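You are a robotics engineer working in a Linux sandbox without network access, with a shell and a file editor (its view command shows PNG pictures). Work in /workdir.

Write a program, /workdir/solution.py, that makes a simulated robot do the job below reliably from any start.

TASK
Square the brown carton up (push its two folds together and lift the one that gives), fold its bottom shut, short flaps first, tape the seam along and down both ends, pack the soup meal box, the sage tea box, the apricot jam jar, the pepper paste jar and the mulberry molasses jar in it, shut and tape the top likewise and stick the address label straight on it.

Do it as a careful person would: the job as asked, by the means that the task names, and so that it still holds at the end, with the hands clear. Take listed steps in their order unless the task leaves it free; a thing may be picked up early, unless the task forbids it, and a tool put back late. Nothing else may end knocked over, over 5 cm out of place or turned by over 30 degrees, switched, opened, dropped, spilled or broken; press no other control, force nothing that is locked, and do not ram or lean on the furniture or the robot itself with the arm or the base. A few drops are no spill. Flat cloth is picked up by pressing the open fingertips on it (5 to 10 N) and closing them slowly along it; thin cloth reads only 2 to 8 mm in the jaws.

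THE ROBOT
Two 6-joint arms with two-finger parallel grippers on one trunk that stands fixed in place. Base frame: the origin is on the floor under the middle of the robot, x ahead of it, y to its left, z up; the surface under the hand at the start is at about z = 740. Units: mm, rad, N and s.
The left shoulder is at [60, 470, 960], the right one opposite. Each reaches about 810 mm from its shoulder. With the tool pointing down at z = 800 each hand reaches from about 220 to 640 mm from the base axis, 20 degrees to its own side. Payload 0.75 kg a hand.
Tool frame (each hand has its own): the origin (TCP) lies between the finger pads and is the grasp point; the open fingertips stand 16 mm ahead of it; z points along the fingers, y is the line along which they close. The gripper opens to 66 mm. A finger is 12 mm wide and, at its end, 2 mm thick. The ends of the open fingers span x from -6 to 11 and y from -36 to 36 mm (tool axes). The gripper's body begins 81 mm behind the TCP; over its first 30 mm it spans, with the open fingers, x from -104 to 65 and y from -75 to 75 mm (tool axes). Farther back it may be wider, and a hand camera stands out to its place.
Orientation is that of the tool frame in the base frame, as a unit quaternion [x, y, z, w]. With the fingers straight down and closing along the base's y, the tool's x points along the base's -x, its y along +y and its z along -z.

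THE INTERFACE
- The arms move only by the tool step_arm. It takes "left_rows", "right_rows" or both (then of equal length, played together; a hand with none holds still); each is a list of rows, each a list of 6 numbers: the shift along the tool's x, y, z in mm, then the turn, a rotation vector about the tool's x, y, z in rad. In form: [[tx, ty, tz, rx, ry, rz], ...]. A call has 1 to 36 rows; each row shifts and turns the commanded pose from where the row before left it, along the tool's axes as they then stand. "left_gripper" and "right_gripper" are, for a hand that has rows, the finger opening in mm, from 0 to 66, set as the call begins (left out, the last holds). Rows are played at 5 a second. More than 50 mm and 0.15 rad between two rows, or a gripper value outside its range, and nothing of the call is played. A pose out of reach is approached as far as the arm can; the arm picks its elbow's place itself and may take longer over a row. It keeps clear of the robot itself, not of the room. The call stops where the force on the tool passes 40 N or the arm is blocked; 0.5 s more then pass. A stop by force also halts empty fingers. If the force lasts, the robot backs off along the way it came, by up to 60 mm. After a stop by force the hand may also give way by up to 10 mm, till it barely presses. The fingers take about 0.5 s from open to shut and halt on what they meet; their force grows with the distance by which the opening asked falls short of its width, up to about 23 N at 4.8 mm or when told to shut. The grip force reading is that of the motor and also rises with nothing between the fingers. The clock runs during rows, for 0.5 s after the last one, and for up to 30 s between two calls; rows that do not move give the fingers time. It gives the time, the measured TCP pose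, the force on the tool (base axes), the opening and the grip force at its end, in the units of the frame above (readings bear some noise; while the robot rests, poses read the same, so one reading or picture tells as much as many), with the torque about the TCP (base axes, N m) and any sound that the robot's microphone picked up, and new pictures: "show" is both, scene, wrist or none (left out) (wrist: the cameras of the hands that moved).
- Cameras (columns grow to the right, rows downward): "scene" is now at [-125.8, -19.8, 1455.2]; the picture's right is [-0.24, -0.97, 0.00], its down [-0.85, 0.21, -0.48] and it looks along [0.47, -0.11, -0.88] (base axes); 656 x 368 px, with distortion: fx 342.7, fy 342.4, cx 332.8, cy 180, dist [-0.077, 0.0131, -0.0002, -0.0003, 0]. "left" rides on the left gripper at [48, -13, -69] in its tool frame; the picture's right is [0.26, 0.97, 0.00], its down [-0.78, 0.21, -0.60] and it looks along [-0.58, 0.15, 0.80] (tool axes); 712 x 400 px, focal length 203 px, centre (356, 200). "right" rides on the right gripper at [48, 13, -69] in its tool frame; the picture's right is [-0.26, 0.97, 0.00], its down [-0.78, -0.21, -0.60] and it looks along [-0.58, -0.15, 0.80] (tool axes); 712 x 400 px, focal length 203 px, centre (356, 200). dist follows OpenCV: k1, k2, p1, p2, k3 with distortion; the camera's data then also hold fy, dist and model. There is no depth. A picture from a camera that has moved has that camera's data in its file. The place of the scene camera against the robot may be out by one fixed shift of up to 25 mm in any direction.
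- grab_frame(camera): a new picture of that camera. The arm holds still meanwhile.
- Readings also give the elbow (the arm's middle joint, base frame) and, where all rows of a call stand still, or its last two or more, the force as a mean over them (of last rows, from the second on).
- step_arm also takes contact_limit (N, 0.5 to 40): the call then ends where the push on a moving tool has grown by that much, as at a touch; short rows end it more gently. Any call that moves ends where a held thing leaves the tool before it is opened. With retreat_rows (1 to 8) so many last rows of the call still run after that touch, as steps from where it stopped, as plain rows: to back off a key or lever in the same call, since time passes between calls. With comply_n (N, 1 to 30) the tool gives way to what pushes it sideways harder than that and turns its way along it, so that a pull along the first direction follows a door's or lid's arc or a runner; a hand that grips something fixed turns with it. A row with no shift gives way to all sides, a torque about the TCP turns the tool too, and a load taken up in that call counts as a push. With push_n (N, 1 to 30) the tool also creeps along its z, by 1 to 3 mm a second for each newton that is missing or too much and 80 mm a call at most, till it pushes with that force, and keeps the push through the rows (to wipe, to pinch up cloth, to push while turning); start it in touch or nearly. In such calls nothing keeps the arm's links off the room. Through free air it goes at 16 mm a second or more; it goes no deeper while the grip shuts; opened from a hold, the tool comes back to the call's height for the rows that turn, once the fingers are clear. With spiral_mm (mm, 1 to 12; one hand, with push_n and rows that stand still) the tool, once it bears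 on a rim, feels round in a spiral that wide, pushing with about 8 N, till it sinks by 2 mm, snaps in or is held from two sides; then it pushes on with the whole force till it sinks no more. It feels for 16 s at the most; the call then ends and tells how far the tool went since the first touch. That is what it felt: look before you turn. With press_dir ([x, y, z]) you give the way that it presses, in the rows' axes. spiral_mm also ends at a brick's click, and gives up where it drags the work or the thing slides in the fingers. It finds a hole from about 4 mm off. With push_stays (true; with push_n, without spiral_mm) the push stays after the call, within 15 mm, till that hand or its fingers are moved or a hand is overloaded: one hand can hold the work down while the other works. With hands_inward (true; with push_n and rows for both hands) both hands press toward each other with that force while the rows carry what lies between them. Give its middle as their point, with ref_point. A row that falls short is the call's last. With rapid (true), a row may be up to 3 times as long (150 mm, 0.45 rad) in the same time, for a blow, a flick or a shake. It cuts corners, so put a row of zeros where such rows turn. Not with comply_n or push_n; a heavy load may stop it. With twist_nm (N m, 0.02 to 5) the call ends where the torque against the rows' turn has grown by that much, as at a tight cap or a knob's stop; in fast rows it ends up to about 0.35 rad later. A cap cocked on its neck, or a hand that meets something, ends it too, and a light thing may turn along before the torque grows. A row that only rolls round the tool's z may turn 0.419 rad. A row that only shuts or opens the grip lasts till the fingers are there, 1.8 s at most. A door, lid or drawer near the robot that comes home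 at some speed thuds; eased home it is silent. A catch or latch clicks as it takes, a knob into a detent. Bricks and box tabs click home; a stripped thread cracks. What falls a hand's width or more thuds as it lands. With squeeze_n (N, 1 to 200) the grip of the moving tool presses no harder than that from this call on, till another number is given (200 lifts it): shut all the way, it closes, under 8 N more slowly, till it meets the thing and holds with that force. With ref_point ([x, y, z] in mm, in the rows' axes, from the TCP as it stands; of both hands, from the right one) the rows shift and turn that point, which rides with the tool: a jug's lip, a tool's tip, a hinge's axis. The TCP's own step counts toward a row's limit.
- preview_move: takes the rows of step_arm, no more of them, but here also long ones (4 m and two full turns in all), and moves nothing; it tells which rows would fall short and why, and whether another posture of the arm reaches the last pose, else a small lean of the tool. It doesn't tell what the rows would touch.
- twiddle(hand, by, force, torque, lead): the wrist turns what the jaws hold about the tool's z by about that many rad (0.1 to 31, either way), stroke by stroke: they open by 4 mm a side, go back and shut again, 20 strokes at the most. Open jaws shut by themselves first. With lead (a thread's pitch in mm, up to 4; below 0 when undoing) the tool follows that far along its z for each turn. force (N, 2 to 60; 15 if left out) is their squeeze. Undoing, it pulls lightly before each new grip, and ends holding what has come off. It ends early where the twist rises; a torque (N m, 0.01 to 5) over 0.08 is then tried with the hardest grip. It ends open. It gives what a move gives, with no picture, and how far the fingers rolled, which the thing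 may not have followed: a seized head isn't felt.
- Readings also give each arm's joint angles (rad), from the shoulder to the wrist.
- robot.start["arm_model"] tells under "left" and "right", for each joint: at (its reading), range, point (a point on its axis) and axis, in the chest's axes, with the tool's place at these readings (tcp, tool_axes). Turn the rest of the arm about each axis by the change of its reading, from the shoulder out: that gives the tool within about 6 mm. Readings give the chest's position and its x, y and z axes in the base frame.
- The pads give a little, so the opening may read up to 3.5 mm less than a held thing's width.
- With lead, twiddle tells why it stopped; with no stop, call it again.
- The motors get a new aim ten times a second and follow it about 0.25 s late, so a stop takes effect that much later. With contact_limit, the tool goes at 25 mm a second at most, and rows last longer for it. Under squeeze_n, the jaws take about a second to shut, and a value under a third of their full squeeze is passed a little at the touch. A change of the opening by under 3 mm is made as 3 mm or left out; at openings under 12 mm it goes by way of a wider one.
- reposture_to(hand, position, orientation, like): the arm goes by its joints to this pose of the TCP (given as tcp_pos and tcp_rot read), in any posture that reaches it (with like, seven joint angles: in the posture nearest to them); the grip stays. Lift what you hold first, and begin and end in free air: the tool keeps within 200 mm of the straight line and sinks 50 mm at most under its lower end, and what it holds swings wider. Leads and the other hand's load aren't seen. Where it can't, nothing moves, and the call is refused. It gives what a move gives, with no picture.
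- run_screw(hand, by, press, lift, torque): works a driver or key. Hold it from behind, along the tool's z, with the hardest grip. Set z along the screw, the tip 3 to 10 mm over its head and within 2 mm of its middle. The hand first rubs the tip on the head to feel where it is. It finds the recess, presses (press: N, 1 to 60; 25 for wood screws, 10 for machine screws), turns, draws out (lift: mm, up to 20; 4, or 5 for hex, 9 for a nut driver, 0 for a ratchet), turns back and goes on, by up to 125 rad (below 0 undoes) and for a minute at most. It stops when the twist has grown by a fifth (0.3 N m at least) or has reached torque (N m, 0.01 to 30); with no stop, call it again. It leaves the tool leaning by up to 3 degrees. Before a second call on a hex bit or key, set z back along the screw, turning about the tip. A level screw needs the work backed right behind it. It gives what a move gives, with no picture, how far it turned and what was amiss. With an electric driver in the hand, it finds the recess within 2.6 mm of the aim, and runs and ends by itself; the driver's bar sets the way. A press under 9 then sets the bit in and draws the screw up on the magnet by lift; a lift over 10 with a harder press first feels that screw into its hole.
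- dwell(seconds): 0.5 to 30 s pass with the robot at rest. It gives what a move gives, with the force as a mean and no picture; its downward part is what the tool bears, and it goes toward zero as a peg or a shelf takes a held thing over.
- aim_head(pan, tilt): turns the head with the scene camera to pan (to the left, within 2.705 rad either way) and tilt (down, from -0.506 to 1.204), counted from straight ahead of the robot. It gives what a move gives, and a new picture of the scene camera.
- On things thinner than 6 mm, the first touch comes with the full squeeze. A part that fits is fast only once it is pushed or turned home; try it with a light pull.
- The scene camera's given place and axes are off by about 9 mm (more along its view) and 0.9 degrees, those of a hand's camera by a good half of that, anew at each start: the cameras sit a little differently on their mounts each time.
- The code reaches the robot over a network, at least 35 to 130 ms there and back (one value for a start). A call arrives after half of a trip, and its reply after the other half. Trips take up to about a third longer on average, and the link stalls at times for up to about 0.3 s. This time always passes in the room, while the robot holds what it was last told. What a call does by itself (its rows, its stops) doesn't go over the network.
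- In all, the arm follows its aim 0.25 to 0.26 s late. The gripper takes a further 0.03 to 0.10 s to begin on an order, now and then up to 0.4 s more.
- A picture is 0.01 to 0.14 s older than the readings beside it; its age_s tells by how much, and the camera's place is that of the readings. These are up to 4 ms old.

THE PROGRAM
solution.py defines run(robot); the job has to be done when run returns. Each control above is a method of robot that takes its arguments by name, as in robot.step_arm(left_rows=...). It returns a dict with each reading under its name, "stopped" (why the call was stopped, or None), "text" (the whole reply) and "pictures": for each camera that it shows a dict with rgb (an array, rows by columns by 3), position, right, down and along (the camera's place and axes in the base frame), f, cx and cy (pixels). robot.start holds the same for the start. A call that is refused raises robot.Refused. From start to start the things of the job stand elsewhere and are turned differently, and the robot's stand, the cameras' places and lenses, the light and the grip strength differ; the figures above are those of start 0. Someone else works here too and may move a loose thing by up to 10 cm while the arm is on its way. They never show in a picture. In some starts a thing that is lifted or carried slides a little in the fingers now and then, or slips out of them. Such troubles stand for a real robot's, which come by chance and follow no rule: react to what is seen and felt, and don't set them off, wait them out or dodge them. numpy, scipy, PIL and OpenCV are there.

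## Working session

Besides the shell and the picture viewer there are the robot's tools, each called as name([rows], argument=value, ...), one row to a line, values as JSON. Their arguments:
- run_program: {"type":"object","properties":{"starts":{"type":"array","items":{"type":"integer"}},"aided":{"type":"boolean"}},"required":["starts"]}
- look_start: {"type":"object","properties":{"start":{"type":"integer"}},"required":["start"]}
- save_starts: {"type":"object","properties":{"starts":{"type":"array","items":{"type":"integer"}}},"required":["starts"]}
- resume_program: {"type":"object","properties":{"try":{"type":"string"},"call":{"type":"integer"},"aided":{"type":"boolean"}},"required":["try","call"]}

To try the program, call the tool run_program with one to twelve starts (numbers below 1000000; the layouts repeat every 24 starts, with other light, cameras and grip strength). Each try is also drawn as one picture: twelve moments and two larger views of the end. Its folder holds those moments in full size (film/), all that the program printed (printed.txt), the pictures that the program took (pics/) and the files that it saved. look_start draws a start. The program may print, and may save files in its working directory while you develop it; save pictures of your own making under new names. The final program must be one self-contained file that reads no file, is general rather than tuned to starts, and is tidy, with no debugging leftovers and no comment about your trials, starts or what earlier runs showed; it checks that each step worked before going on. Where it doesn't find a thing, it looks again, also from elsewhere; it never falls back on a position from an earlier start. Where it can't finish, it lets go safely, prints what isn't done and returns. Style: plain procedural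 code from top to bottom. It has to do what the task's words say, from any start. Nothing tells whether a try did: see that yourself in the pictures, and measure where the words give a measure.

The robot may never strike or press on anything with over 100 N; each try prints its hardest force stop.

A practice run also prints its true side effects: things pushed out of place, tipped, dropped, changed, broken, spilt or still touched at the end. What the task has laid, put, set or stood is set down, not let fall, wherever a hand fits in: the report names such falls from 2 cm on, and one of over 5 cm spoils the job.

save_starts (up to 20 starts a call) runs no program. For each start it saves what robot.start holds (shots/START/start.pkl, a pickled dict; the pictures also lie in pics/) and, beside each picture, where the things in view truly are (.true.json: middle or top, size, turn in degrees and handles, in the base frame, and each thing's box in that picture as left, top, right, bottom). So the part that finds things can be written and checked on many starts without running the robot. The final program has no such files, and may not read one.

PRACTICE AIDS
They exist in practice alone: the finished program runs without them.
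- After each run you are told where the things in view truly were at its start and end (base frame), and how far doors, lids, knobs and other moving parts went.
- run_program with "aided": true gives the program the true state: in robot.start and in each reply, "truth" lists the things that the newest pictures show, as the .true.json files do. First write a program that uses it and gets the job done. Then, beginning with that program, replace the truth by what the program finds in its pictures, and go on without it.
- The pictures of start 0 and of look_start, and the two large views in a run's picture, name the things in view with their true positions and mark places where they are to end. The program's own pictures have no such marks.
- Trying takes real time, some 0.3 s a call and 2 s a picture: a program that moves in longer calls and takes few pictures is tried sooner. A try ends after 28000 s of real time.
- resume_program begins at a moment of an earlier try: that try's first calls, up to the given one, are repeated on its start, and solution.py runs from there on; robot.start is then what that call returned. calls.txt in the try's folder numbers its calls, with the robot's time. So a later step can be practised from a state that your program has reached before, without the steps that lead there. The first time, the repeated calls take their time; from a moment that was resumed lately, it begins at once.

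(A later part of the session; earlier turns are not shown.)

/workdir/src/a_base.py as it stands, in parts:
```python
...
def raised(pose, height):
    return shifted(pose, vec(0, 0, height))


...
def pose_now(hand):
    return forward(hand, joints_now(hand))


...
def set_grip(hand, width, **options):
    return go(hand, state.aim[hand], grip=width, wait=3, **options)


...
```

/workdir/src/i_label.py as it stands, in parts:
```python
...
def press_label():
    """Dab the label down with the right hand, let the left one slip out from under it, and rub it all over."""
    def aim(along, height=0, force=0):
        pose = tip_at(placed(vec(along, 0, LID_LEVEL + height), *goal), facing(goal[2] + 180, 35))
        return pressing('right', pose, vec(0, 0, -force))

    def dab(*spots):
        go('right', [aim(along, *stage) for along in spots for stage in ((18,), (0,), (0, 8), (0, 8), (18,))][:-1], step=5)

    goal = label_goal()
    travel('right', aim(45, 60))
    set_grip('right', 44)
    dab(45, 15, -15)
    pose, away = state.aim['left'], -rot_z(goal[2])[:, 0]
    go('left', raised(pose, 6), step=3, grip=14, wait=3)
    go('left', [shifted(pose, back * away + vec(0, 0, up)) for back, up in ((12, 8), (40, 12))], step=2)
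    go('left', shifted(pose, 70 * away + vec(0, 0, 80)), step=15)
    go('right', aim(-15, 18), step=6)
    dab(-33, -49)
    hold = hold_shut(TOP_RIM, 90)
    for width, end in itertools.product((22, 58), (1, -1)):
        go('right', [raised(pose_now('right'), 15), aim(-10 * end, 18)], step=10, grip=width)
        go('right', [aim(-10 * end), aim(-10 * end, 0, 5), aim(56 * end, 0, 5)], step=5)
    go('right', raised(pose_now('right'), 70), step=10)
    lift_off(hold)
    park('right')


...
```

```bash
cd /workdir; python3 - <<'E'
p='src/i_label.py'; s=open(p).read()
s=s.replace("""    for width, end in itertools.product((22, 58), (1, -1)):
        go('right', [raised(pose_now('right'), 15), aim(-10 * end, 18)], step=10, grip=width)
        go('right', [aim(-10 * end), aim(-10 * end, 0, 5), aim(56 * end, 0, 5)], step=5)
    go('right', raised(pose_now('right'), 70), step=10)
""","""    for width, end in itertools.product((16, 42), (1, -1)):  # any wider, and a fingertip would be on the seam
        go('right', raised(pose_now('right'), 15), step=10)
        go('right', aim(-10 * end, 18), step=10, grip=width)
        go('right', [aim(-10 * end), aim(-10 * end, 0, 5), aim(56 * end, 0, 5)], step=5)
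    go('right', raised(pose_now('right'), 70), step=10)
""")
s=s.replace("    set_grip('right', 44)\n    dab(45","    set_grip('right', 40)\n    dab(45")
open(p,'w').write(s)
E
grep -n "grip=\|set_grip" src/f_close.py src/g_tape.py src/i_label.py | cut -c1-150; cat src/f_close.py | sed -n '1,127p'; ./mk 4
```

```text
src/f_close.py:31:            set_grip(hand, 0)
src/f_close.py:56:        set_grip(hand, 66)
src/f_close.py:58:    both(*((1, 5, 4, x, roll, 50) for x, roll in ((-47, 15), (-46, 45), (-43, 70), (-40, 90))), grip=50); peek()
src/f_close.py:60:        both((1, 5, 4, x, 90, width), grip=width, step=3, wait=2); peek()
src/f_close.py:66:        go(hand, short_aim(hand, rim, 95, 7, 0, -34, 90, width), grip=width, step=5, wait=2)
src/f_close.py:69:        set_grip(hand, 0)
src/f_close.py:73:        set_grip(hand, 66)
src/f_close.py:89:        set_grip(hand, 0)
src/g_tape.py:30:    set_grip('left', 40)
src/g_tape.py:98:    set_grip(hand, 66)
src/i_label.py:42:        set_grip('left', 66)
src/i_label.py:46:            go('left', before, step=12, grip=36)
src/i_label.py:49:            set_grip('left', 0)
src/i_label.py:73:    set_grip('right', 66)
src/i_label.py:102:    set_grip('right', 40)
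src/i_label.py:105:    go('left', raised(pose, 6), step=3, grip=14, wait=3)
src/i_label.py:113:        go('right', aim(-10 * end, 18), step=10, grip=width)


# ---------------------------------------------------------------- folding the flaps

NEAR, LEFT, FAR, RIGHT = range(4)
SPREAD, FOLDED = vec(-55, -55, -55, -55), vec(52, 88, 52, 88)


def flap_aim(hand, rim, side, angle, radius, axes, off=6, force=0, shift=(0, 0, 0), tip=TIP):
    """A hand's aim with a fingertip off a flap's outer face, this far from the hinge, pushing inward."""
    frame, outward, up = rot_z(state.carton[2]), rot_z(180 - 90 * side)[:, 0], vec(0, 0, 1)
    hinge = rim * up + (112 * outward - 3.5 * up if side in (LEFT, RIGHT) else 77 * outward)
    normal = cos(angle) * outward + sin(angle) * up
    point = hinge + radius * (cos(angle) * up - sin(angle) * outward) + off * normal + shift
    return pressing(hand, tip_at(placed(point, *state.carton), frame @ axes, tip), -force * frame @ normal, tip)


def spread_flaps():
    """Bend the top flaps outward, pair by pair, to make room for the hand."""
    _, angles = locate_carton(TOP_RIM, loose=10)
    for sides, last, force in (({'left': LEFT, 'right': RIGHT}, -102, 3), ({'left': NEAR, 'right': FAR}, -90, 6)):
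        def aim(hand, angle, push=0, height=0):
            return raised(flap_aim(hand, TOP_RIM, sides[hand], angle, 56, facing(-90 * SIDE[hand], 28), -4, -push), height)

        def both(*stages, **options):
            move({hand: [aim(hand, *stage) for stage in stages] for hand in SIDE}, **options)

        first = max(angles[side] for side in sides.values()) + 20
        for hand in SIDE:
            travel(hand, shifted(aim(hand, first, 0, 80), vec(0, 45 * SIDE[hand], 0)))
            set_grip(hand, 0)
        both((first, 0, 50), (first,), step=15); peek()
        both((first - 15,), *((angle, force) for angle in np.linspace(first - 30, last, 8)), step=9); peek()
        both((-70,), (-45,), (-20,), (0, 0, 70), step=15)
    park('left', 'right')
    locate_carton(TOP_RIM, SPREAD, loose=10)


def short_aim(hand, rim, angle, off=6, force=0, x=-48, roll=0, width=66):
    """A hand's aim with one finger on the short flap at its end; as it rolls, the other comes over the near flap."""
    s, radius = SIDE[hand], np.interp(angle, (-50, 0, 50, 95), (60, 66, 66, 36)) + 0.3 * max(0, off - 8)
    return flap_aim(hand, rim, LEFT if hand == 'left' else RIGHT, angle, radius, facing(-90 * s, 60 + roll / 12, -s * roll),
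                    off, force, (x, 0, 0), (0, s * width / 2, 16))


def fold_short_flaps(rim, angles):
    """Fold the short flaps with one finger each, and with the other fingers the near flap, which pins them."""
    def both(*stages, **options):
        if move({hand: [short_aim(hand, rim, first[hand] + part * (95 - first[hand]), *rest) for part, *rest in stages]
                 for hand in SIDE}, **options):
            raise Trouble('the short flaps do not go down')

    first = {'left': angles[LEFT], 'right': angles[RIGHT]}
    for hand in SIDE:
        travel(hand, raised(short_aim(hand, rim, first[hand], 45), 40))
        set_grip(hand, 66)
    both((0, 45), (0, 8), *((part, 6, min(5, 7 * part)) for part in np.linspace(0.1, 1, 10)), step=9); peek()
    both(*((1, 5, 4, x, roll, 50) for x, roll in ((-47, 15), (-46, 45), (-43, 70), (-40, 90))), grip=50); peek()
    for x, width in ((-36, 36), (-34, 26)):
        both((1, 5, 4, x, 90, width), grip=width, step=3, wait=2); peek()


def leave_short_flap(hand, rim):
    """Draw a hand out from among the flaps; tells if it came free at once, without dragging the carton along."""
    for width in (40, 54):
        go(hand, short_aim(hand, rim, 95, 7, 0, -34, 90, width), grip=width, step=5, wait=2)
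    for tries, out in enumerate((60, 35, 35)):
        nudge(hand, (0, SIDE[hand] * out, 3), step=12)
        set_grip(hand, 0)
        if opening(hand) < 2:
            nudge(hand, (0, SIDE[hand] * (15 if tries else 40), 85), step=15)
            return tries == 0
        set_grip(hand, 66)
    raise Trouble('the carton clings to the fingers')


def long_aim(hand, rim, angle, off=6, force=0):
    """The left hand's aim on the near flap, or the right hand's on the far one."""
    side = NEAR if hand == 'left' else FAR
    radius = np.interp(angle, (30, 90), (60, 48)) + 0.6 * max(0, off - 8)
    askew = np.interp(angle, (-50, 0), (-61, -50)) - np.interp(state.carton[0], (345, 410), (0, 18)) * (side == FAR)
    return flap_aim(hand, rim, side, angle, radius, facing(90 * side + askew, 48), off, force, (0, 40 * (side == NEAR), 0))


def bend_long_flaps(rim, angles, last, force):
    """Push long flaps inward from these angles, given as {hand: angle}."""
    for hand, first in angles.items():
        travel(hand, raised(long_aim(hand, rim, first, 35), 50))
        set_grip(hand, 0)
    move({hand: [long_aim(hand, rim, first, off) for off in (35, 8)] for hand, first in angles.items()}, step=12)
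    if move({hand: [long_aim(hand, rim, angle, 6, min(force, 6)) for angle in np.linspace(first, last, 10)[1:]]
             + [long_aim(hand, rim, last, 6, force)] for hand, first in angles.items()}, step=9):
        raise Trouble('the long flaps do not go down')


def leave_long_flaps(rim, angle):
    """Let the long flaps spring back by easing off from this angle."""
    stages = (angle - 20, 6), (angle - 40, 8), (angle - 55, 25)
    move({hand: [long_aim(hand, rim, *stage) for stage in stages] for hand in SIDE}, step=12)
    move({hand: raised(state.aim[hand], 50) for hand in SIDE})
    park('left', 'right')


def fold_shut(rim):
    """Fold the short flaps and then the long ones, which spring back half way."""
    angles = OPEN
    if rim == TOP_RIM:
        _, angles = locate_carton(rim, SPREAD, loose=10)
        bend_long_flaps(rim, {'left': angles[NEAR], 'right': angles[FAR]}, 7, 2)
        leave_long_flaps(rim, 7)
        angles = angles * (0, 1, 0, 1) - (14, 0, 20, 0)
    _, angles = locate_carton(rim, angles, loose=6)
    fold_short_flaps(rim, angles)
    if leave_short_flap('right', rim):
        bend_long_flaps(rim, {'right': angles[FAR]}, 91, 14); peek()
        leave_short_flap('left', rim); peek()
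        bend_long_flaps(rim, {'left': 30 + angles[NEAR]}, 91, 6); peek()
    else:  # the left hand has lost its hold on the carton
        leave_short_flap('left', rim)
        park('left', 'right')
        angles = vec(30 + angles[NEAR], 85, angles[FAR], 85)
        straighten_carton(rim, angles)
        _, angles = locate_carton(rim, angles, loose=6)
        bend_long_flaps(rim, {'left': angles[NEAR], 'right': angles[FAR]}, 91, 8); peek()
    call('dwell', seconds=30)
    leave_long_flaps(rim, 90)
    locate_carton(rim, FOLDED)
unused []
state never set set() | long lines 0 | size 98401 lines 2121
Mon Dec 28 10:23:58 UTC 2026
```

run_program(starts=[60,61,62,63,64,65,66,67,68,69,70,71])

```text
start 60: the program ran to its end; ended at 1305 s after 637 calls; force stops 0; side effects: none; picture: runs/181_start60/film.png
truly, at the start (base frame, mm): brown carton middle [430.0, -223.0, 742.0], turned -91.0 degrees; soup meal box middle [451.0, -33.0, 754.0], turned 159.0 degrees; brown carton inside top [386.0, -222.0, 818.0], turned -91.0 degrees; sage tea box middle [456.0, 110.0, 753.0], turned 160.0 degrees; apricot jam jar middle [351.0, -38.0, 770.0], turned 0.0 degrees; pepper paste jar middle [353.0, 60.0, 770.0], turned -68.0 degrees; mulberry molasses jar middle [355.0, 193.0, 770.0], turned -38.0 degrees; address label middle [607.0, 32.0, 815.0], turned -100.0 degrees; brown carton left bottom flap middle [346.0, -186.0, 748.0], turned to 0.0 degrees (shut 90.0, open 0.0); brown carton front bottom flap middle [341.0, -222.0, 742.0], turned to 0.0 degrees (shut 90.0, open 0.0); brown carton left wall middle [431.0, -188.0, 748.0], turned to 2.0 degrees (shut 90.0, open 0.0); brown carton back bottom flap middle [339.0, -371.0, 751.0],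 turned to 0.0 degrees (shut 90.0, open 0.0); brown carton left top flap middle [516.0, -189.0, 748.0], turned to 0.0 degrees (shut 90.0, open 0.0); brown carton back wall middle [428.0, -373.0, 751.0], turned to 178.0 degrees (shut 90.0, open 0.0); brown carton front top flap middle [519.0, -224.0, 742.0], turned to 0.0 degrees (shut 90.0, open 0.0); brown carton back top flap middle [517.0, -374.0, 751.0], turned to 0.0 degrees (shut 90.0, open 0.0)
truly, at the end (base frame, mm): brown carton middle [434.0, -176.0, 792.0], turned -89.0 degrees; address label middle [386.0, -175.0, 845.0], turned -179.0 degrees; brown carton right top flap middle [359.0, -251.0, 839.0], turned to 90.0 degrees (shut 90.0, open 0.0); brown carton right wall middle [359.0, -289.0, 792.0], turned to 89.8 degrees (shut 90.0, open 0.0); red tape gun middle [474.0, -605.0, 769.0], turned 10.0 degrees; brown carton back top flap middle [319.0, -178.0, 843.0], turned to 90.3 degrees (shut 90.0, open 0.0)
truly, parts that move: brown carton left bottom flap turns from 90 (shut) to 0 (open) degrees: 0 at the start, 0 to 107.8 on the way, 89.7 at the end; brown carton front bottom flap turns from 90 (shut) to 0 (open) degrees: 0 at the start, 0 to 90.3 on the way, 90 at the end; brown carton left wall turns from 90 (shut) to 0 (open) degrees: 2 at the start, 2 to 135.1 on the way, 89.8 at the end; brown carton back bottom flap turns from 90 (shut) to 0 (open) degrees: 0 at the start, -17.4 to 90.3 on the way, 90 at the end; brown carton left top flap turns from 90 (shut) to 0 (open) degrees: 0 at the start, -104.5 to 105.4 on the way, 90 at the end; brown carton back wall turns from 90 (shut) to 0 (open) degrees: 178 at the start, 45 to 178 on the way, 90.2 at the end; brown carton front top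 flap turns from 90 (shut) to 0 (open) degrees: 0 at the start, -98.1 to 90.3 on the way, 90.3 at the end; brown carton back top flap turns from 90 (shut) to 0 (open) degrees: 0 at the start, -95.4 to 90.3 on the way, 90.3 at the end
The carton is taped at both ends, packed and labelled.

start 61: the program ran to its end; ended at 1201 s after 570 calls; force stops 0; side effects: none; picture: runs/181_start61/film.png
truly, at the start (base frame, mm): brown carton middle [381.0, -163.0, 742.0], turned -88.0 degrees; soup meal box middle [513.0, 206.0, 754.0], turned -94.0 degrees; brown carton inside top [336.0, -164.0, 818.0], turned -88.0 degrees; sage tea box middle [403.0, 199.0, 753.0], turned -73.0 degrees; apricot jam jar middle [299.0, 64.0, 770.0], turned 104.0 degrees; pepper paste jar middle [299.0, 212.0, 770.0], turned 31.0 degrees; mulberry molasses jar middle [366.0, 370.0, 770.0], turned -12.0 degrees; address label middle [522.0, 71.0, 815.0], turned -115.0 degrees; brown carton left bottom flap middle [295.0, -130.0, 748.0], turned to 0.0 degrees (shut 90.0, open 0.0); brown carton left wall middle [380.0, -127.0, 748.0], turned to 2.0 degrees (shut 90.0, open 0.0); brown carton front bottom flap middle [292.0, -166.0, 742.0], turned to 0.0 degrees (shut 90.0, open 0.0); label feeder middle [545.0, 60.0, 777.0], turned -115.0 degrees; brown carton left top flap middle [465.0, -124.0, 748.0], turned to 0.0 degrees (shut 90.0, open 0.0); brown carton front top flap middle [470.0, -159.0, 742.0], turned to 0.0 degrees (shut 90.0, open 0.0); brown carton back bottom flap middle [298.0, -316.0, 751.0], turned to 0.0 degrees (shut 90.0, open 0.0); brown carton back wall middle [386.0, -312.0, 751.0], turned to 178.0 degrees (shut 90.0, open 0.0)
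truly, at the end (base frame, mm): brown carton middle [427.0, -170.0, 792.0], turned -86.0 degrees; address label middle [384.0, -173.0, 845.0], turned -176.0 degrees; red tape gun middle [416.0, -506.0, 769.0], turned 10.0 degrees; brown carton right top flap middle [355.0, -249.0, 839.0], turned to 90.0 degrees (shut 90.0, open 0.0); brown carton right wall middle [358.0, -287.0, 792.0], turned to 89.4 degrees (shut 90.0, open 0.0); brown carton back top flap middle [312.0, -179.0, 843.0], turned to 90.3 degrees (shut 90.0, open 0.0)
truly, parts that move: brown carton left bottom flap turns from 90 (shut) to 0 (open) degrees: 0 at the start, 0 to 109.2 on the way, 89.7 at the end; brown carton left wall turns from 90 (shut) to 0 (open) degrees: 2 at the start, 2 to 135 on the way, 89.4 at the end; brown carton front bottom flap turns from 90 (shut) to 0 (open) degrees: 0 at the start, -1.5 to 90.3 on the way, 90 at the end; brown carton left top flap turns from 90 (shut) to 0 (open) degrees: 0 at the start, -105.9 to 109.7 on the way, 90 at the end; brown carton front top flap turns from 90 (shut) to 0 (open) degrees: 0 at the start, -97.7 to 90.3 on the way, 90.3 at the end; brown carton back bottom flap turns from 90 (shut) to 0 (open) degrees: 0 at the start, -16.5 to 90.3 on the way, 90 at the end; brown carton back wall turns from 90 (shut) to 0 (open) degrees: 178 at the start, 45 to 178 on the way, 90.6 at the end; brown carton back top flap turns from 90 (shut) to 0 (open) degrees: 0 at the start, -95.5 to 90.3 on the way, 90.3 at the end
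The carton is taped at both ends, packed and labelled.

start 62: the program ran to its end; ended at 1313 s after 635 calls; force stops 0; side effects: none; picture: runs/181_start62/film.png
truly, at the start (base frame, mm): brown carton middle [438.0, -266.0, 742.0], turned -70.0 degrees; soup meal box middle [443.0, -70.0, 754.0], turned -4.0 degrees; brown carton inside top [396.0, -281.0, 818.0], turned -70.0 degrees; sage tea box middle [420.0, 81.0, 753.0], turned 11.0 degrees; apricot jam jar middle [321.0, -96.0, 770.0], turned -81.0 degrees; pepper paste jar middle [320.0, 182.0, 770.0], turned 177.0 degrees; mulberry molasses jar middle [325.0, -11.0, 770.0], turned -1.0 degrees; address label middle [582.0, -34.0, 815.0], turned -75.0 degrees; brown carton left bottom flap middle [346.0, -261.0, 748.0], turned to 0.0 degrees (shut 90.0, open 0.0); brown carton left wall middle [426.0, -233.0, 748.0], turned to 2.0 degrees (shut 90.0, open 0.0); brown carton front bottom flap middle [354.0, -296.0, 742.0], turned to 0.0 degrees (shut 90.0, open 0.0); brown carton left top flap middle [506.0, -204.0, 748.0], turned to 0.0 degrees (shut 90.0, open 0.0); brown carton front top flap middle [521.0, -235.0, 742.0], turned to 0.0 degrees (shut 90.0, open 0.0); label feeder middle [607.0, -27.0, 777.0], turned -75.0 degrees; brown carton back bottom flap middle [405.0, -437.0, 751.0], turned to 0.0 degrees (shut 90.0, open 0.0); brown carton back wall middle [489.0, -406.0, 751.0], turned to 178.0 degrees (shut 90.0, open 0.0)
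truly, at the end (base frame, mm): brown carton middle [424.0, -117.0, 792.0], turned -90.0 degrees; address label middle [377.0, -108.0, 845.0], turned 179.0 degrees; red tape gun middle [468.0, -656.0, 769.0], turned 10.0 degrees; brown carton right wall middle [347.0, -228.0, 792.0], turned to 90.0 degrees (shut 90.0, open 0.0); brown carton right top flap middle [347.0, -190.0, 839.0], turned to 90.0 degrees (shut 90.0, open 0.0)
truly, parts that move: brown carton left bottom flap turns from 90 (shut) to 0 (open) degrees: 0 at the start, 0 to 110.2 on the way, 89.7 at the end; brown carton left wall turns from 90 (shut) to 0 (open) degrees: 2 at the start, 2 to 135.1 on the way, 90 at the end; brown carton front bottom flap turns from 90 (shut) to 0 (open) degrees: 0 at the start, -1.5 to 90.3 on the way, 90 at the end; brown carton left top flap turns from 90 (shut) to 0 (open) degrees: 0 at the start, -104.2 to 108.6 on the way, 90 at the end; brown carton front top flap turns from 90 (shut) to 0 (open) degrees: 0 at the start, -97.7 to 90.3 on the way, 90.1 at the end; brown carton back bottom flap turns from 90 (shut) to 0 (open) degrees: 0 at the start, -16.6 to 90.3 on the way, 90 at the end; brown carton back wall turns from 90 (shut) to 0 (open) degrees: 178 at the start, 45 to 178 on the way, 90 at the end; brown carton back top flap turns from 90 (shut) to 0 (open) degrees: 0 at the start, -95 to 90.3 on the way, 90.3 at the end
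The carton is taped at both ends, packed and labelled.

start 63: the program ran to its end; ended at 1257 s after 604 calls; force stops 0; side effects: none; picture: runs/181_start63/film.png
truly, at the start (base frame, mm): brown carton middle [420.0, -145.0, 742.0], turned -80.0 degrees; soup meal box middle [479.0, 44.0, 754.0], turned -67.0 degrees; brown carton inside top [376.0, -153.0, 818.0], turned -80.0 degrees; sage tea box middle [452.0, 201.0, 753.0], turned -68.0 degrees; apricot jam jar middle [327.0, 89.0, 770.0], turned 146.0 degrees; pepper paste jar middle [338.0, 180.0, 770.0], turned -163.0 degrees; mulberry molasses jar middle [319.0, 300.0, 770.0], turned 32.0 degrees; address label middle [611.0, 30.0, 815.0], turned -95.0 degrees; brown carton left bottom flap middle [330.0, -125.0, 748.0], turned to 0.0 degrees (shut 90.0, open 0.0); brown carton front bottom flap middle [332.0, -160.0, 742.0], turned to 0.0 degrees (shut 90.0, open 0.0); brown carton left wall middle [414.0, -110.0, 748.0], turned to 2.0 degrees (shut 90.0, open 0.0); brown carton left top flap middle [497.0, -95.0, 748.0], turned to 0.0 degrees (shut 90.0, open 0.0); brown carton back bottom flap middle [359.0, -308.0, 751.0], turned to 0.0 degrees (shut 90.0, open 0.0); brown carton front top flap middle [507.0, -129.0, 742.0], turned to 0.0 degrees (shut 90.0, open 0.0); brown carton back wall middle [446.0, -292.0, 751.0], turned to 178.0 degrees (shut 90.0, open 0.0); brown carton back top flap middle [533.0, -277.0, 751.0], turned to 0.0 degrees (shut 90.0, open 0.0)
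truly, at the end (base frame, mm): brown carton middle [435.0, -177.0, 792.0], turned -88.0 degrees; address label middle [388.0, -176.0, 845.0], turned -179.0 degrees; brown carton right top flap middle [361.0, -253.0, 839.0], turned to 90.0 degrees (shut 90.0, open 0.0); brown carton right wall middle [362.0, -291.0, 792.0], turned to 89.7 degrees (shut 90.0, open 0.0); red tape gun middle [465.0, -558.0, 769.0], turned 9.0 degrees; brown carton back top flap middle [320.0, -181.0, 843.0], turned to 90.3 degrees (shut 90.0, open 0.0)
truly, parts that move: brown carton left bottom flap turns from 90 (shut) to 0 (open) degrees: 0 at the start, 0 to 109.5 on the way, 89.7 at the end; brown carton front bottom flap turns from 90 (shut) to 0 (open) degrees: 0 at the start, 0 to 90.3 on the way, 90 at the end; brown carton left wall turns from 90 (shut) to 0 (open) degrees: 2 at the start, 2 to 135.1 on the way, 89.7 at the end; brown carton left top flap turns from 90 (shut) to 0 (open) degrees: 0 at the start, -104.5 to 109.1 on the way, 90 at the end; brown carton back bottom flap turns from 90 (shut) to 0 (open) degrees: 0 at the start, -15.5 to 90.3 on the way, 90 at the end; brown carton front top flap turns from 90 (shut) to 0 (open) degrees: 0 at the start, -98.2 to 90.3 on the way, 90.3 at the end; brown carton back wall turns from 90 (shut) to 0 (open) degrees: 178 at the start, 45 to 178 on the way, 90.3 at the end; brown carton back top flap turns from 90 (shut) to 0 (open) degrees: 0 at the start, -97.1 to 90.3 on the way, 90.3 at the end
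The carton is taped at both ends, packed and labelled.

start 64: the program ran to its end; ended at 1030 s after 586 calls; force stops 0; side effects: none; picture: runs/181_start64/film.png
truly, at the start (base frame, mm): brown carton middle [445.0, -275.0, 742.0], turned -90.0 degrees; soup meal box middle [455.0, -85.0, 754.0], turned -90.0 degrees; brown carton inside top [400.0, -275.0, 818.0], turned -90.0 degrees; sage tea box middle [452.0, 31.0, 753.0], turned 57.0 degrees; apricot jam jar middle [340.0, -100.0, 770.0], turned -90.0 degrees; pepper paste jar middle [334.0, 30.0, 770.0], turned -124.0 degrees; mulberry molasses jar middle [317.0, 144.0, 770.0], turned 124.0 degrees; address label middle [570.0, -65.0, 815.0], turned -90.0 degrees; brown carton left bottom flap middle [360.0, -240.0, 748.0], turned to 0.0 degrees (shut 90.0, open 0.0); brown carton front bottom flap middle [356.0, -275.0, 742.0], turned to 0.0 degrees (shut 90.0, open 0.0); brown carton left wall middle [445.0, -240.0, 748.0], turned to 2.0 degrees (shut 90.0, open 0.0); brown carton back bottom flap middle [356.0, -425.0, 751.0], turned to 0.0 degrees (shut 90.0, open 0.0); brown carton back wall middle [445.0, -425.0, 751.0], turned to 178.0 degrees (shut 90.0, open 0.0); brown carton left top flap middle [530.0, -240.0, 748.0], turned to 0.0 degrees (shut 90.0, open 0.0); brown carton front top flap middle [534.0, -275.0, 742.0], turned to 0.0 degrees (shut 90.0, open 0.0); brown carton back top flap middle [534.0, -425.0, 751.0], turned to 0.0 degrees (shut 90.0, open 0.0)
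truly, at the end (base frame, mm): brown carton middle [425.0, -29.0, 792.0], turned -88.0 degrees; soup meal box middle [396.0, 142.0, 754.0], turned 59.0 degrees; brown carton inside top [348.0, -31.0, 748.0], turned -88.0 degrees; sage tea box middle [304.0, 286.0, 753.0], turned -1.0 degrees; apricot jam jar middle [583.0, 209.0, 770.0], turned -118.0 degrees; pepper paste jar middle [582.0, 282.0, 770.0], turned -154.0 degrees; mulberry molasses jar middle [503.0, 286.0, 770.0], turned 169.0 degrees; address label middle [570.0, -65.0, 815.0], turned -90.0 degrees
truly, parts that move: brown carton left bottom flap turns from 90 (shut) to 0 (open) degrees: 0 at the start, 0 to 107.4 on the way, 89.8 at the end; brown carton front bottom flap turns from 90 (shut) to 0 (open) degrees: 0 at the start, -1 to 90.3 on the way, 90.1 at the end; brown carton left wall turns from 90 (shut) to 0 (open) degrees: 2 at the start, 2 to 135.1 on the way, 90 at the end; brown carton back bottom flap turns from 90 (shut) to 0 (open) degrees: 0 at the start, -16.6 to 90.3 on the way, 90 at the end; brown carton back wall turns from 90 (shut) to 0 (open) degrees: 178 at the start, 45 to 178 on the way, 90 at the end; brown carton left top flap turns from 90 (shut) to 0 (open) degrees: 0 at the start, -103 to 0 on the way, -51.3 at the end; brown carton front top flap turns from 90 (shut) to 0 (open) degrees: 0 at the start, -101.7 to 3.4 on the way, -50.6 at the end; brown carton back top flap turns from 90 (shut) to 0 (open) degrees: 0 at the start, -95.3 to 4.6 on the way, -47.1 at the end
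Stopped: the soup meal box cannot be packed. Not done: pack the soup meal box, pack the sage tea box, pack the apricot jam jar, pack the pepper paste jar, pack the mulberry molasses jar, shut the top, tape the top, stick the label on.

start 65: the program ran to its end; ended at 1257 s after 606 calls; force stops 0; side effects: none; picture: runs/181_start65/film.png
truly, at the start (base frame, mm): brown carton middle [396.0, -187.0, 742.0], turned -74.0 degrees; soup meal box middle [455.0, -17.0, 754.0], turned -94.0 degrees; brown carton inside top [354.0, -199.0, 818.0], turned -74.0 degrees; sage tea box middle [491.0, 217.0, 753.0], turned -124.0 degrees; apricot jam jar middle [416.0, 60.0, 770.0], turned -9.0 degrees; pepper paste jar middle [331.0, 73.0, 770.0], turned -13.0 degrees; mulberry molasses jar middle [314.0, 212.0, 770.0], turned -123.0 degrees; address label middle [584.0, 28.0, 815.0], turned -83.0 degrees; brown carton left bottom flap middle [305.0, -177.0, 748.0], turned to 0.0 degrees (shut 90.0, open 0.0); brown carton front bottom flap middle [311.0, -211.0, 742.0], turned to 0.0 degrees (shut 90.0, open 0.0); brown carton left wall middle [387.0, -153.0, 748.0], turned to 2.0 degrees (shut 90.0, open 0.0); brown carton back bottom flap middle [352.0, -356.0, 751.0], turned to 0.0 degrees (shut 90.0, open 0.0); brown carton back wall middle [437.0, -331.0, 751.0], turned to 178.0 degrees (shut 90.0, open 0.0); brown carton left top flap middle [469.0, -130.0, 748.0], turned to 0.0 degrees (shut 90.0, open 0.0); brown carton front top flap middle [482.0, -163.0, 742.0], turned to 0.0 degrees (shut 90.0, open 0.0); brown carton back top flap middle [523.0, -307.0, 751.0], turned to 0.0 degrees (shut 90.0, open 0.0)
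truly, at the end (base frame, mm): brown carton middle [428.0, -179.0, 792.0], turned -89.0 degrees; address label middle [381.0, -178.0, 845.0], turned -179.0 degrees; brown carton right top flap middle [352.0, -253.0, 839.0], turned to 90.0 degrees (shut 90.0, open 0.0); brown carton right wall middle [353.0, -291.0, 792.0], turned to 89.9 degrees (shut 90.0, open 0.0); red tape gun middle [473.0, -556.0, 769.0], turned 9.0 degrees; brown carton back top flap middle [313.0, -180.0, 843.0], turned to 90.3 degrees (shut 90.0, open 0.0)
truly, parts that move: brown carton left bottom flap turns from 90 (shut) to 0 (open) degrees: 0 at the start, 0 to 110 on the way, 89.7 at the end; brown carton front bottom flap turns from 90 (shut) to 0 (open) degrees: 0 at the start, 0 to 90.3 on the way, 90 at the end; brown carton left wall turns from 90 (shut) to 0 (open) degrees: 2 at the start, 2 to 135.1 on the way, 89.9 at the end; brown carton back bottom flap turns from 90 (shut) to 0 (open) degrees: 0 at the start, -16.6 to 90.3 on the way, 90 at the end; brown carton back wall turns from 90 (shut) to 0 (open) degrees: 178 at the start, 45 to 178 on the way, 90.1 at the end; brown carton left top flap turns from 90 (shut) to 0 (open) degrees: 0 at the start, -104.9 to 109.6 on the way, 90 at the end; brown carton front top flap turns from 90 (shut) to 0 (open) degrees: 0 at the start, -100.8 to 90.3 on the way, 90.3 at the end; brown carton back top flap turns from 90 (shut) to 0 (open) degrees: 0 at the start, -97.2 to 90.3 on the way, 90.3 at the end
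The carton is taped at both ends, packed and labelled.

start 66: the program ran to its end; ended at 1222 s after 579 calls; force stops 0; side effects: none; picture: runs/181_start66/film.png
truly, at the start (base frame, mm): soup meal box middle [349.0, 20.0, 754.0], turned -1.0 degrees; brown carton inside top [351.0, -191.0, 818.0], turned -78.0 degrees; sage tea box middle [445.0, 80.0, 753.0], turned -177.0 degrees; apricot jam jar middle [382.0, 211.0, 770.0], turned -7.0 degrees; pepper paste jar middle [322.0, 120.0, 770.0], turned 82.0 degrees; mulberry molasses jar middle [529.0, 247.0, 770.0], turned -139.0 degrees; address label middle [566.0, 114.0, 815.0], turned -96.0 degrees; brown carton left wall middle [388.0, -147.0, 748.0], turned to 2.0 degrees (shut 90.0, open 0.0); brown carton left bottom flap middle [305.0, -165.0, 748.0], turned to 0.0 degrees (shut 90.0, open 0.0); brown carton left top flap middle [471.0, -130.0, 748.0], turned to 0.0 degrees (shut 90.0, open 0.0); brown carton front bottom flap middle [308.0, -200.0, 742.0], turned to 0.0 degrees (shut 90.0, open 0.0); brown carton front top flap middle [482.0, -163.0, 742.0], turned to 0.0 degrees (shut 90.0, open 0.0); brown carton back wall middle [425.0, -328.0, 751.0], turned to 178.0 degrees (shut 90.0, open 0.0); brown carton back bottom flap middle [338.0, -346.0, 751.0], turned to 0.0 degrees (shut 90.0, open 0.0); brown carton back top flap middle [512.0, -310.0, 751.0], turned to 0.0 degrees (shut 90.0, open 0.0); label feeder middle [592.0, 111.0, 777.0], turned -96.0 degrees
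truly, at the end (base frame, mm): brown carton middle [421.0, -175.0, 792.0], turned -90.0 degrees; address label middle [373.0, -172.0, 845.0], turned -179.0 degrees; brown carton right top flap middle [344.0, -250.0, 839.0], turned to 90.0 degrees (shut 90.0, open 0.0); brown carton right wall middle [345.0, -288.0, 792.0], turned to 89.4 degrees (shut 90.0, open 0.0); red tape gun middle [480.0, -556.0, 769.0], turned 10.0 degrees; brown carton back top flap middle [306.0, -177.0, 843.0], turned to 90.3 degrees (shut 90.0, open 0.0)
truly, parts that move: brown carton left wall turns from 90 (shut) to 0 (open) degrees: 2 at the start, 2 to 135.1 on the way, 89.4 at the end; brown carton left bottom flap turns from 90 (shut) to 0 (open) degrees: 0 at the start, 0 to 108.9 on the way, 89.7 at the end; brown carton left top flap turns from 90 (shut) to 0 (open) degrees: 0 at the start, -105.5 to 110.2 on the way, 90 at the end; brown carton front bottom flap turns from 90 (shut) to 0 (open) degrees: 0 at the start, 0 to 90.3 on the way, 90 at the end; brown carton front top flap turns from 90 (shut) to 0 (open) degrees: 0 at the start, -94.5 to 90.3 on the way, 90.3 at the end; brown carton back wall turns from 90 (shut) to 0 (open) degrees: 178 at the start, 45 to 178 on the way, 90.6 at the end; brown carton back bottom flap turns from 90 (shut) to 0 (open) degrees: 0 at the start, -16.9 to 90.3 on the way, 90 at the end; brown carton back top flap turns from 90 (shut) to 0 (open) degrees: 0 at the start, -95.1 to 90.3 on the way, 90.3 at the end
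The carton is taped at both ends, packed and labelled.

start 67: the program ran to its end; ended at 1175 s after 560 calls; force stops 0; side effects: none; picture: runs/181_start67/film.png
truly, at the start (base frame, mm): soup meal box middle [505.0, 65.0, 754.0], turned -90.0 degrees; brown carton inside top [450.0, -125.0, 818.0], turned -90.0 degrees; sage tea box middle [505.0, 160.0, 753.0], turned -90.0 degrees; apricot jam jar middle [485.0, 268.0, 770.0], turned -165.0 degrees; pepper paste jar middle [391.0, 302.0, 770.0], turned 99.0 degrees; mulberry molasses jar middle [393.0, 145.0, 770.0], turned 110.0 degrees; address label middle [620.0, 85.0, 815.0], turned -90.0 degrees; brown carton front bottom flap middle [406.0, -125.0, 742.0], turned to 0.0 degrees (shut 90.0, open 0.0); brown carton left bottom flap middle [410.0, -90.0, 748.0], turned to 0.0 degrees (shut 90.0, open 0.0); brown carton left wall middle [495.0, -90.0, 748.0], turned to 2.0 degrees (shut 90.0, open 0.0); brown carton back bottom flap middle [406.0, -275.0, 751.0], turned to 0.0 degrees (shut 90.0, open 0.0); brown carton back wall middle [495.0, -275.0, 751.0], turned to 178.0 degrees (shut 90.0, open 0.0); brown carton left top flap middle [580.0, -90.0, 748.0], turned to 0.0 degrees (shut 90.0, open 0.0); brown carton front top flap middle [584.0, -125.0, 742.0], turned to 0.0 degrees (shut 90.0, open 0.0); brown carton back top flap middle [584.0, -275.0, 751.0], turned to 0.0 degrees (shut 90.0, open 0.0); label feeder middle [646.0, 85.0, 777.0], turned -90.0 degrees
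truly, at the end (base frame, mm): brown carton middle [449.0, -183.0, 792.0], turned -92.0 degrees; address label middle [401.0, -183.0, 845.0], turned 178.0 degrees; brown carton right top flap middle [370.0, -255.0, 839.0], turned to 90.0 degrees (shut 90.0, open 0.0); brown carton right wall middle [369.0, -294.0, 792.0], turned to 89.3 degrees (shut 90.0, open 0.0); brown carton back top flap middle [334.0, -182.0, 843.0], turned to 90.3 degrees (shut 90.0, open 0.0); red tape gun middle [519.0, -509.0, 769.0], turned 10.0 degrees
truly, parts that move: brown carton front bottom flap turns from 90 (shut) to 0 (open) degrees: 0 at the start, 0 to 90.3 on the way, 90 at the end; brown carton left bottom flap turns from 90 (shut) to 0 (open) degrees: 0 at the start, 0 to 105.7 on the way, 89.7 at the end; brown carton left wall turns from 90 (shut) to 0 (open) degrees: 2 at the start, 2 to 135 on the way, 89.3 at the end; brown carton back bottom flap turns from 90 (shut) to 0 (open) degrees: 0 at the start, -15.9 to 90.3 on the way, 90.1 at the end; brown carton back wall turns from 90 (shut) to 0 (open) degrees: 178 at the start, 45 to 178 on the way, 90.7 at the end; brown carton left top flap turns from 90 (shut) to 0 (open) degrees: 0 at the start, -103 to 105.2 on the way, 90 at the end; brown carton front top flap turns from 90 (shut) to 0 (open) degrees: 0 at the start, -95.7 to 90.3 on the way, 90.1 at the end; brown carton back top flap turns from 90 (shut) to 0 (open) degrees: 0 at the start, -95.5 to 90.3 on the way, 90.3 at the end
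The carton is taped at both ends, packed and labelled.

start 68: the program ran to its end; ended at 1363 s after 661 calls; force stops 0; side effects: none; picture: runs/181_start68/film.png
truly, at the start (base frame, mm): brown carton middle [386.0, -220.0, 742.0], turned -91.0 degrees; soup meal box middle [338.0, 251.0, 754.0], turned -36.0 degrees; brown carton inside top [341.0, -218.0, 818.0], turned -91.0 degrees; sage tea box middle [463.0, 78.0, 753.0], turned -18.0 degrees; apricot jam jar middle [356.0, 90.0, 770.0], turned 138.0 degrees; pepper paste jar middle [448.0, 243.0, 770.0], turned 30.0 degrees; mulberry molasses jar middle [441.0, -17.0, 770.0], turned -18.0 degrees; address label middle [594.0, 52.0, 815.0], turned -79.0 degrees; brown carton left wall middle [387.0, -184.0, 748.0], turned to 2.0 degrees (shut 90.0, open 0.0); brown carton left bottom flap middle [302.0, -182.0, 748.0], turned to 0.0 degrees (shut 90.0, open 0.0); brown carton front bottom flap middle [297.0, -217.0, 742.0], turned to 0.0 degrees (shut 90.0, open 0.0); brown carton left top flap middle [471.0, -187.0, 748.0], turned to 0.0 degrees (shut 90.0, open 0.0); brown carton front top flap middle [475.0, -222.0, 742.0], turned to 0.0 degrees (shut 90.0, open 0.0); brown carton back wall middle [382.0, -369.0, 751.0], turned to 178.0 degrees (shut 90.0, open 0.0); brown carton back bottom flap middle [293.0, -367.0, 751.0], turned to 0.0 degrees (shut 90.0, open 0.0); brown carton back top flap middle [471.0, -372.0, 751.0], turned to 0.0 degrees (shut 90.0, open 0.0)
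truly, at the end (base frame, mm): brown carton middle [432.0, -174.0, 792.0], turned -90.0 degrees; address label middle [385.0, -170.0, 845.0], turned -180.0 degrees; brown carton right top flap middle [355.0, -249.0, 839.0], turned to 90.0 degrees (shut 90.0, open 0.0); brown carton right wall middle [355.0, -288.0, 792.0], turned to 89.0 degrees (shut 90.0, open 0.0); red tape gun middle [467.0, -557.0, 769.0], turned 10.0 degrees; brown carton back top flap middle [316.0, -177.0, 843.0], turned to 90.3 degrees (shut 90.0, open 0.0)
truly, parts that move: brown carton left wall turns from 90 (shut) to 0 (open) degrees: 2 at the start, 2 to 135.1 on the way, 89 at the end; brown carton left bottom flap turns from 90 (shut) to 0 (open) degrees: 0 at the start, 0 to 108.1 on the way, 89.7 at the end; brown carton front bottom flap turns from 90 (shut) to 0 (open) degrees: 0 at the start, -0.6 to 90.3 on the way, 90 at the end; brown carton left top flap turns from 90 (shut) to 0 (open) degrees: 0 at the start, -103 to 105 on the way, 90 at the end; brown carton front top flap turns from 90 (shut) to 0 (open) degrees: 0 at the start, -102.8 to 90.3 on the way, 90.3 at the end; brown carton back wall turns from 90 (shut) to 0 (open) degrees: 178 at the start, 45 to 178 on the way, 91 at the end; brown carton back bottom flap turns from 90 (shut) to 0 (open) degrees: 0 at the start, -16 to 90.3 on the way, 90 at the end; brown carton back top flap turns from 90 (shut) to 0 (open) degrees: 0 at the start, -94.8 to 90.3 on the way, 90.3 at the end
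The carton is taped at both ends, packed and labelled.

start 69: the program ran to its end; ended at 1383 s after 679 calls; force stops 0; side effects: none; picture: runs/181_start69/film.png
truly, at the start (base frame, mm): brown carton middle [395.0, -225.0, 742.0], turned -90.0 degrees; soup meal box middle [373.0, -59.0, 754.0], turned 178.0 degrees; brown carton inside top [350.0, -225.0, 818.0], turned -90.0 degrees; sage tea box middle [429.0, 146.0, 753.0], turned -164.0 degrees; apricot jam jar middle [270.0, -71.0, 770.0], turned 64.0 degrees; pepper paste jar middle [282.0, 28.0, 770.0], turned 77.0 degrees; mulberry molasses jar middle [312.0, 205.0, 770.0], turned -59.0 degrees; address label middle [520.0, -15.0, 815.0], turned -90.0 degrees; brown carton left wall middle [395.0, -190.0, 748.0], turned to 2.0 degrees (shut 90.0, open 0.0); brown carton left bottom flap middle [310.0, -190.0, 748.0], turned to 0.0 degrees (shut 90.0, open 0.0); brown carton front bottom flap middle [306.0, -225.0, 742.0], turned to 0.0 degrees (shut 90.0, open 0.0); brown carton left top flap middle [480.0, -190.0, 748.0], turned to 0.0 degrees (shut 90.0, open 0.0); brown carton front top flap middle [484.0, -225.0, 742.0], turned to 0.0 degrees (shut 90.0, open 0.0); brown carton back wall middle [395.0, -375.0, 751.0], turned to 178.0 degrees (shut 90.0, open 0.0); brown carton back bottom flap middle [306.0, -375.0, 751.0], turned to 0.0 degrees (shut 90.0, open 0.0); brown carton back top flap middle [484.0, -375.0, 751.0], turned to 0.0 degrees (shut 90.0, open 0.0)
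truly, at the end (base frame, mm): brown carton middle [424.0, -180.0, 792.0], turned -91.0 degrees; address label middle [379.0, -174.0, 845.0], turned 179.0 degrees; red tape gun middle [416.0, -606.0, 769.0], turned 10.0 degrees; brown carton right top flap middle [347.0, -253.0, 839.0], turned to 90.0 degrees (shut 90.0, open 0.0); brown carton right wall middle [346.0, -291.0, 792.0], turned to 89.4 degrees (shut 90.0, open 0.0); brown carton back top flap middle [309.0, -180.0, 843.0], turned to 90.3 degrees (shut 90.0, open 0.0)
truly, parts that move: brown carton left wall turns from 90 (shut) to 0 (open) degrees: 2 at the start, 2 to 135.1 on the way, 89.4 at the end; brown carton left bottom flap turns from 90 (shut) to 0 (open) degrees: 0 at the start, 0 to 108.9 on the way, 89.7 at the end; brown carton front bottom flap turns from 90 (shut) to 0 (open) degrees: 0 at the start, 0 to 90.3 on the way, 90 at the end; brown carton left top flap turns from 90 (shut) to 0 (open) degrees: 0 at the start, -104.3 to 108.7 on the way, 90 at the end; brown carton front top flap turns from 90 (shut) to 0 (open) degrees: 0 at the start, -97.9 to 90.3 on the way, 90.3 at the end; brown carton back wall turns from 90 (shut) to 0 (open) degrees: 178 at the start, 45 to 178 on the way, 90.6 at the end; brown carton back bottom flap turns from 90 (shut) to 0 (open) degrees: 0 at the start, -16.3 to 90.3 on the way, 90 at the end; brown carton back top flap turns from 90 (shut) to 0 (open) degrees: 0 at the start, -93.8 to 90.3 on the way, 90.3 at the end
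The carton is taped at both ends, packed and labelled.

start 70: the program ran to its end; ended at 1201 s after 580 calls; force stops 0; side effects: none; picture: runs/181_start70/film.png
truly, at the start (base frame, mm): brown carton middle [405.0, -170.0, 742.0], turned -88.0 degrees; soup meal box middle [458.0, 21.0, 754.0], turned -102.0 degrees; brown carton inside top [361.0, -172.0, 818.0], turned -88.0 degrees; sage tea box middle [413.0, 133.0, 753.0], turned -87.0 degrees; apricot jam jar middle [359.0, 46.0, 770.0], turned 60.0 degrees; pepper paste jar middle [481.0, 221.0, 770.0], turned -142.0 degrees; mulberry molasses jar middle [320.0, 155.0, 770.0], turned 24.0 degrees; address label middle [581.0, 79.0, 815.0], turned -82.0 degrees; brown carton left wall middle [404.0, -135.0, 748.0], turned to 2.0 degrees (shut 90.0, open 0.0); brown carton left bottom flap middle [319.0, -138.0, 748.0], turned to 0.0 degrees (shut 90.0, open 0.0); brown carton front bottom flap middle [317.0, -173.0, 742.0], turned to 0.0 degrees (shut 90.0, open 0.0); brown carton left top flap middle [489.0, -132.0, 748.0], turned to 0.0 degrees (shut 90.0, open 0.0); brown carton front top flap middle [494.0, -167.0, 742.0], turned to 0.0 degrees (shut 90.0, open 0.0); brown carton back wall middle [411.0, -320.0, 751.0], turned to 178.0 degrees (shut 90.0, open 0.0); brown carton back bottom flap middle [322.0, -323.0, 751.0], turned to 0.0 degrees (shut 90.0, open 0.0); brown carton back top flap middle [500.0, -316.0, 751.0], turned to 0.0 degrees (shut 90.0, open 0.0)
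truly, at the end (base frame, mm): brown carton middle [431.0, -172.0, 792.0], turned -88.0 degrees; address label middle [386.0, -172.0, 845.0], turned -178.0 degrees; brown carton right top flap middle [357.0, -248.0, 839.0], turned to 90.0 degrees (shut 90.0, open 0.0); brown carton right wall middle [358.0, -286.0, 792.0], turned to 89.7 degrees (shut 90.0, open 0.0); red tape gun middle [469.0, -557.0, 769.0], turned 10.0 degrees; brown carton back top flap middle [316.0, -176.0, 843.0], turned to 90.3 degrees (shut 90.0, open 0.0)
truly, parts that move: brown carton left wall turns from 90 (shut) to 0 (open) degrees: 2 at the start, 2 to 135.1 on the way, 89.7 at the end; brown carton left bottom flap turns from 90 (shut) to 0 (open) degrees: 0 at the start, 0 to 109.9 on the way, 89.7 at the end; brown carton front bottom flap turns from 90 (shut) to 0 (open) degrees: 0 at the start, 0 to 90.3 on the way, 90 at the end; brown carton left top flap turns from 90 (shut) to 0 (open) degrees: 0 at the start, -104.4 to 109.6 on the way, 90 at the end; brown carton front top flap turns from 90 (shut) to 0 (open) degrees: 0 at the start, -97.9 to 90.3 on the way, 90.3 at the end; brown carton back wall turns from 90 (shut) to 0 (open) degrees: 178 at the start, 45 to 178 on the way, 90.3 at the end; brown carton back bottom flap turns from 90 (shut) to 0 (open) degrees: 0 at the start, -16.5 to 90.3 on the way, 90 at the end; brown carton back top flap turns from 90 (shut) to 0 (open) degrees: 0 at the start, -95.4 to 90.3 on the way, 90.3 at the end
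The carton is taped at both ends, packed and labelled.

start 71: the program ran to its end; ended at 1273 s after 625 calls; force stops 0; side effects: none; picture: runs/181_start71/film.png
truly, at the start (base frame, mm): soup meal box middle [422.0, -6.0, 754.0], turned 88.0 degrees; brown carton inside top [439.0, -189.0, 818.0], turned -96.0 degrees; sage tea box middle [459.0, 109.0, 753.0], turned 6.0 degrees; apricot jam jar middle [343.0, 150.0, 770.0], turned -119.0 degrees; pepper paste jar middle [313.0, 21.0, 770.0], turned -40.0 degrees; mulberry molasses jar middle [438.0, 252.0, 770.0], turned 179.0 degrees; address label middle [579.0, 24.0, 815.0], turned -69.0 degrees; brown carton left bottom flap middle [403.0, -150.0, 748.0], turned to 0.0 degrees (shut 90.0, open 0.0); brown carton front bottom flap middle [395.0, -184.0, 742.0], turned to 0.0 degrees (shut 90.0, open 0.0); brown carton left wall middle [487.0, -159.0, 748.0], turned to 2.0 degrees (shut 90.0, open 0.0); brown carton back bottom flap middle [379.0, -333.0, 751.0], turned to 0.0 degrees (shut 90.0, open 0.0); brown carton left top flap middle [572.0, -168.0, 748.0], turned to 0.0 degrees (shut 90.0, open 0.0); brown carton back wall middle [467.0, -343.0, 751.0], turned to 178.0 degrees (shut 90.0, open 0.0); brown carton front top flap middle [572.0, -203.0, 742.0], turned to 0.0 degrees (shut 90.0, open 0.0); brown carton back top flap middle [556.0, -352.0, 751.0], turned to 0.0 degrees (shut 90.0, open 0.0); label feeder middle [603.0, 33.0, 777.0], turned -69.0 degrees
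truly, at the end (base frame, mm): brown carton middle [430.0, -52.0, 792.0], turned -89.0 degrees; address label middle [382.0, -47.0, 845.0], turned 178.0 degrees; red tape gun middle [473.0, -556.0, 769.0], turned 9.0 degrees
truly, parts that move: brown carton left bottom flap turns from 90 (shut) to 0 (open) degrees: 0 at the start, 0 to 104.7 on the way, 89.7 at the end; brown carton front bottom flap turns from 90 (shut) to 0 (open) degrees: 0 at the start, -1.5 to 90.3 on the way, 90 at the end; brown carton left wall turns from 90 (shut) to 0 (open) degrees: 2 at the start, 2 to 135.1 on the way, 89.9 at the end; brown carton back bottom flap turns from 90 (shut) to 0 (open) degrees: 0 at the start, -16.3 to 90.3 on the way, 90 at the end; brown carton left top flap turns from 90 (shut) to 0 (open) degrees: 0 at the start, -102.6 to 108.2 on the way, 90 at the end; brown carton back wall turns from 90 (shut) to 0 (open) degrees: 178 at the start, 45 to 178 on the way, 90.1 at the end; brown carton front top flap turns from 90 (shut) to 0 (open) degrees: 0 at the start, -99.1 to 90.3 on the way, 90.3 at the end; brown carton back top flap turns from 90 (shut) to 0 (open) degrees: 0 at the start, -95 to 90.3 on the way, 90.3 at the end
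The carton is taped at both ends, packed and labelled.
```

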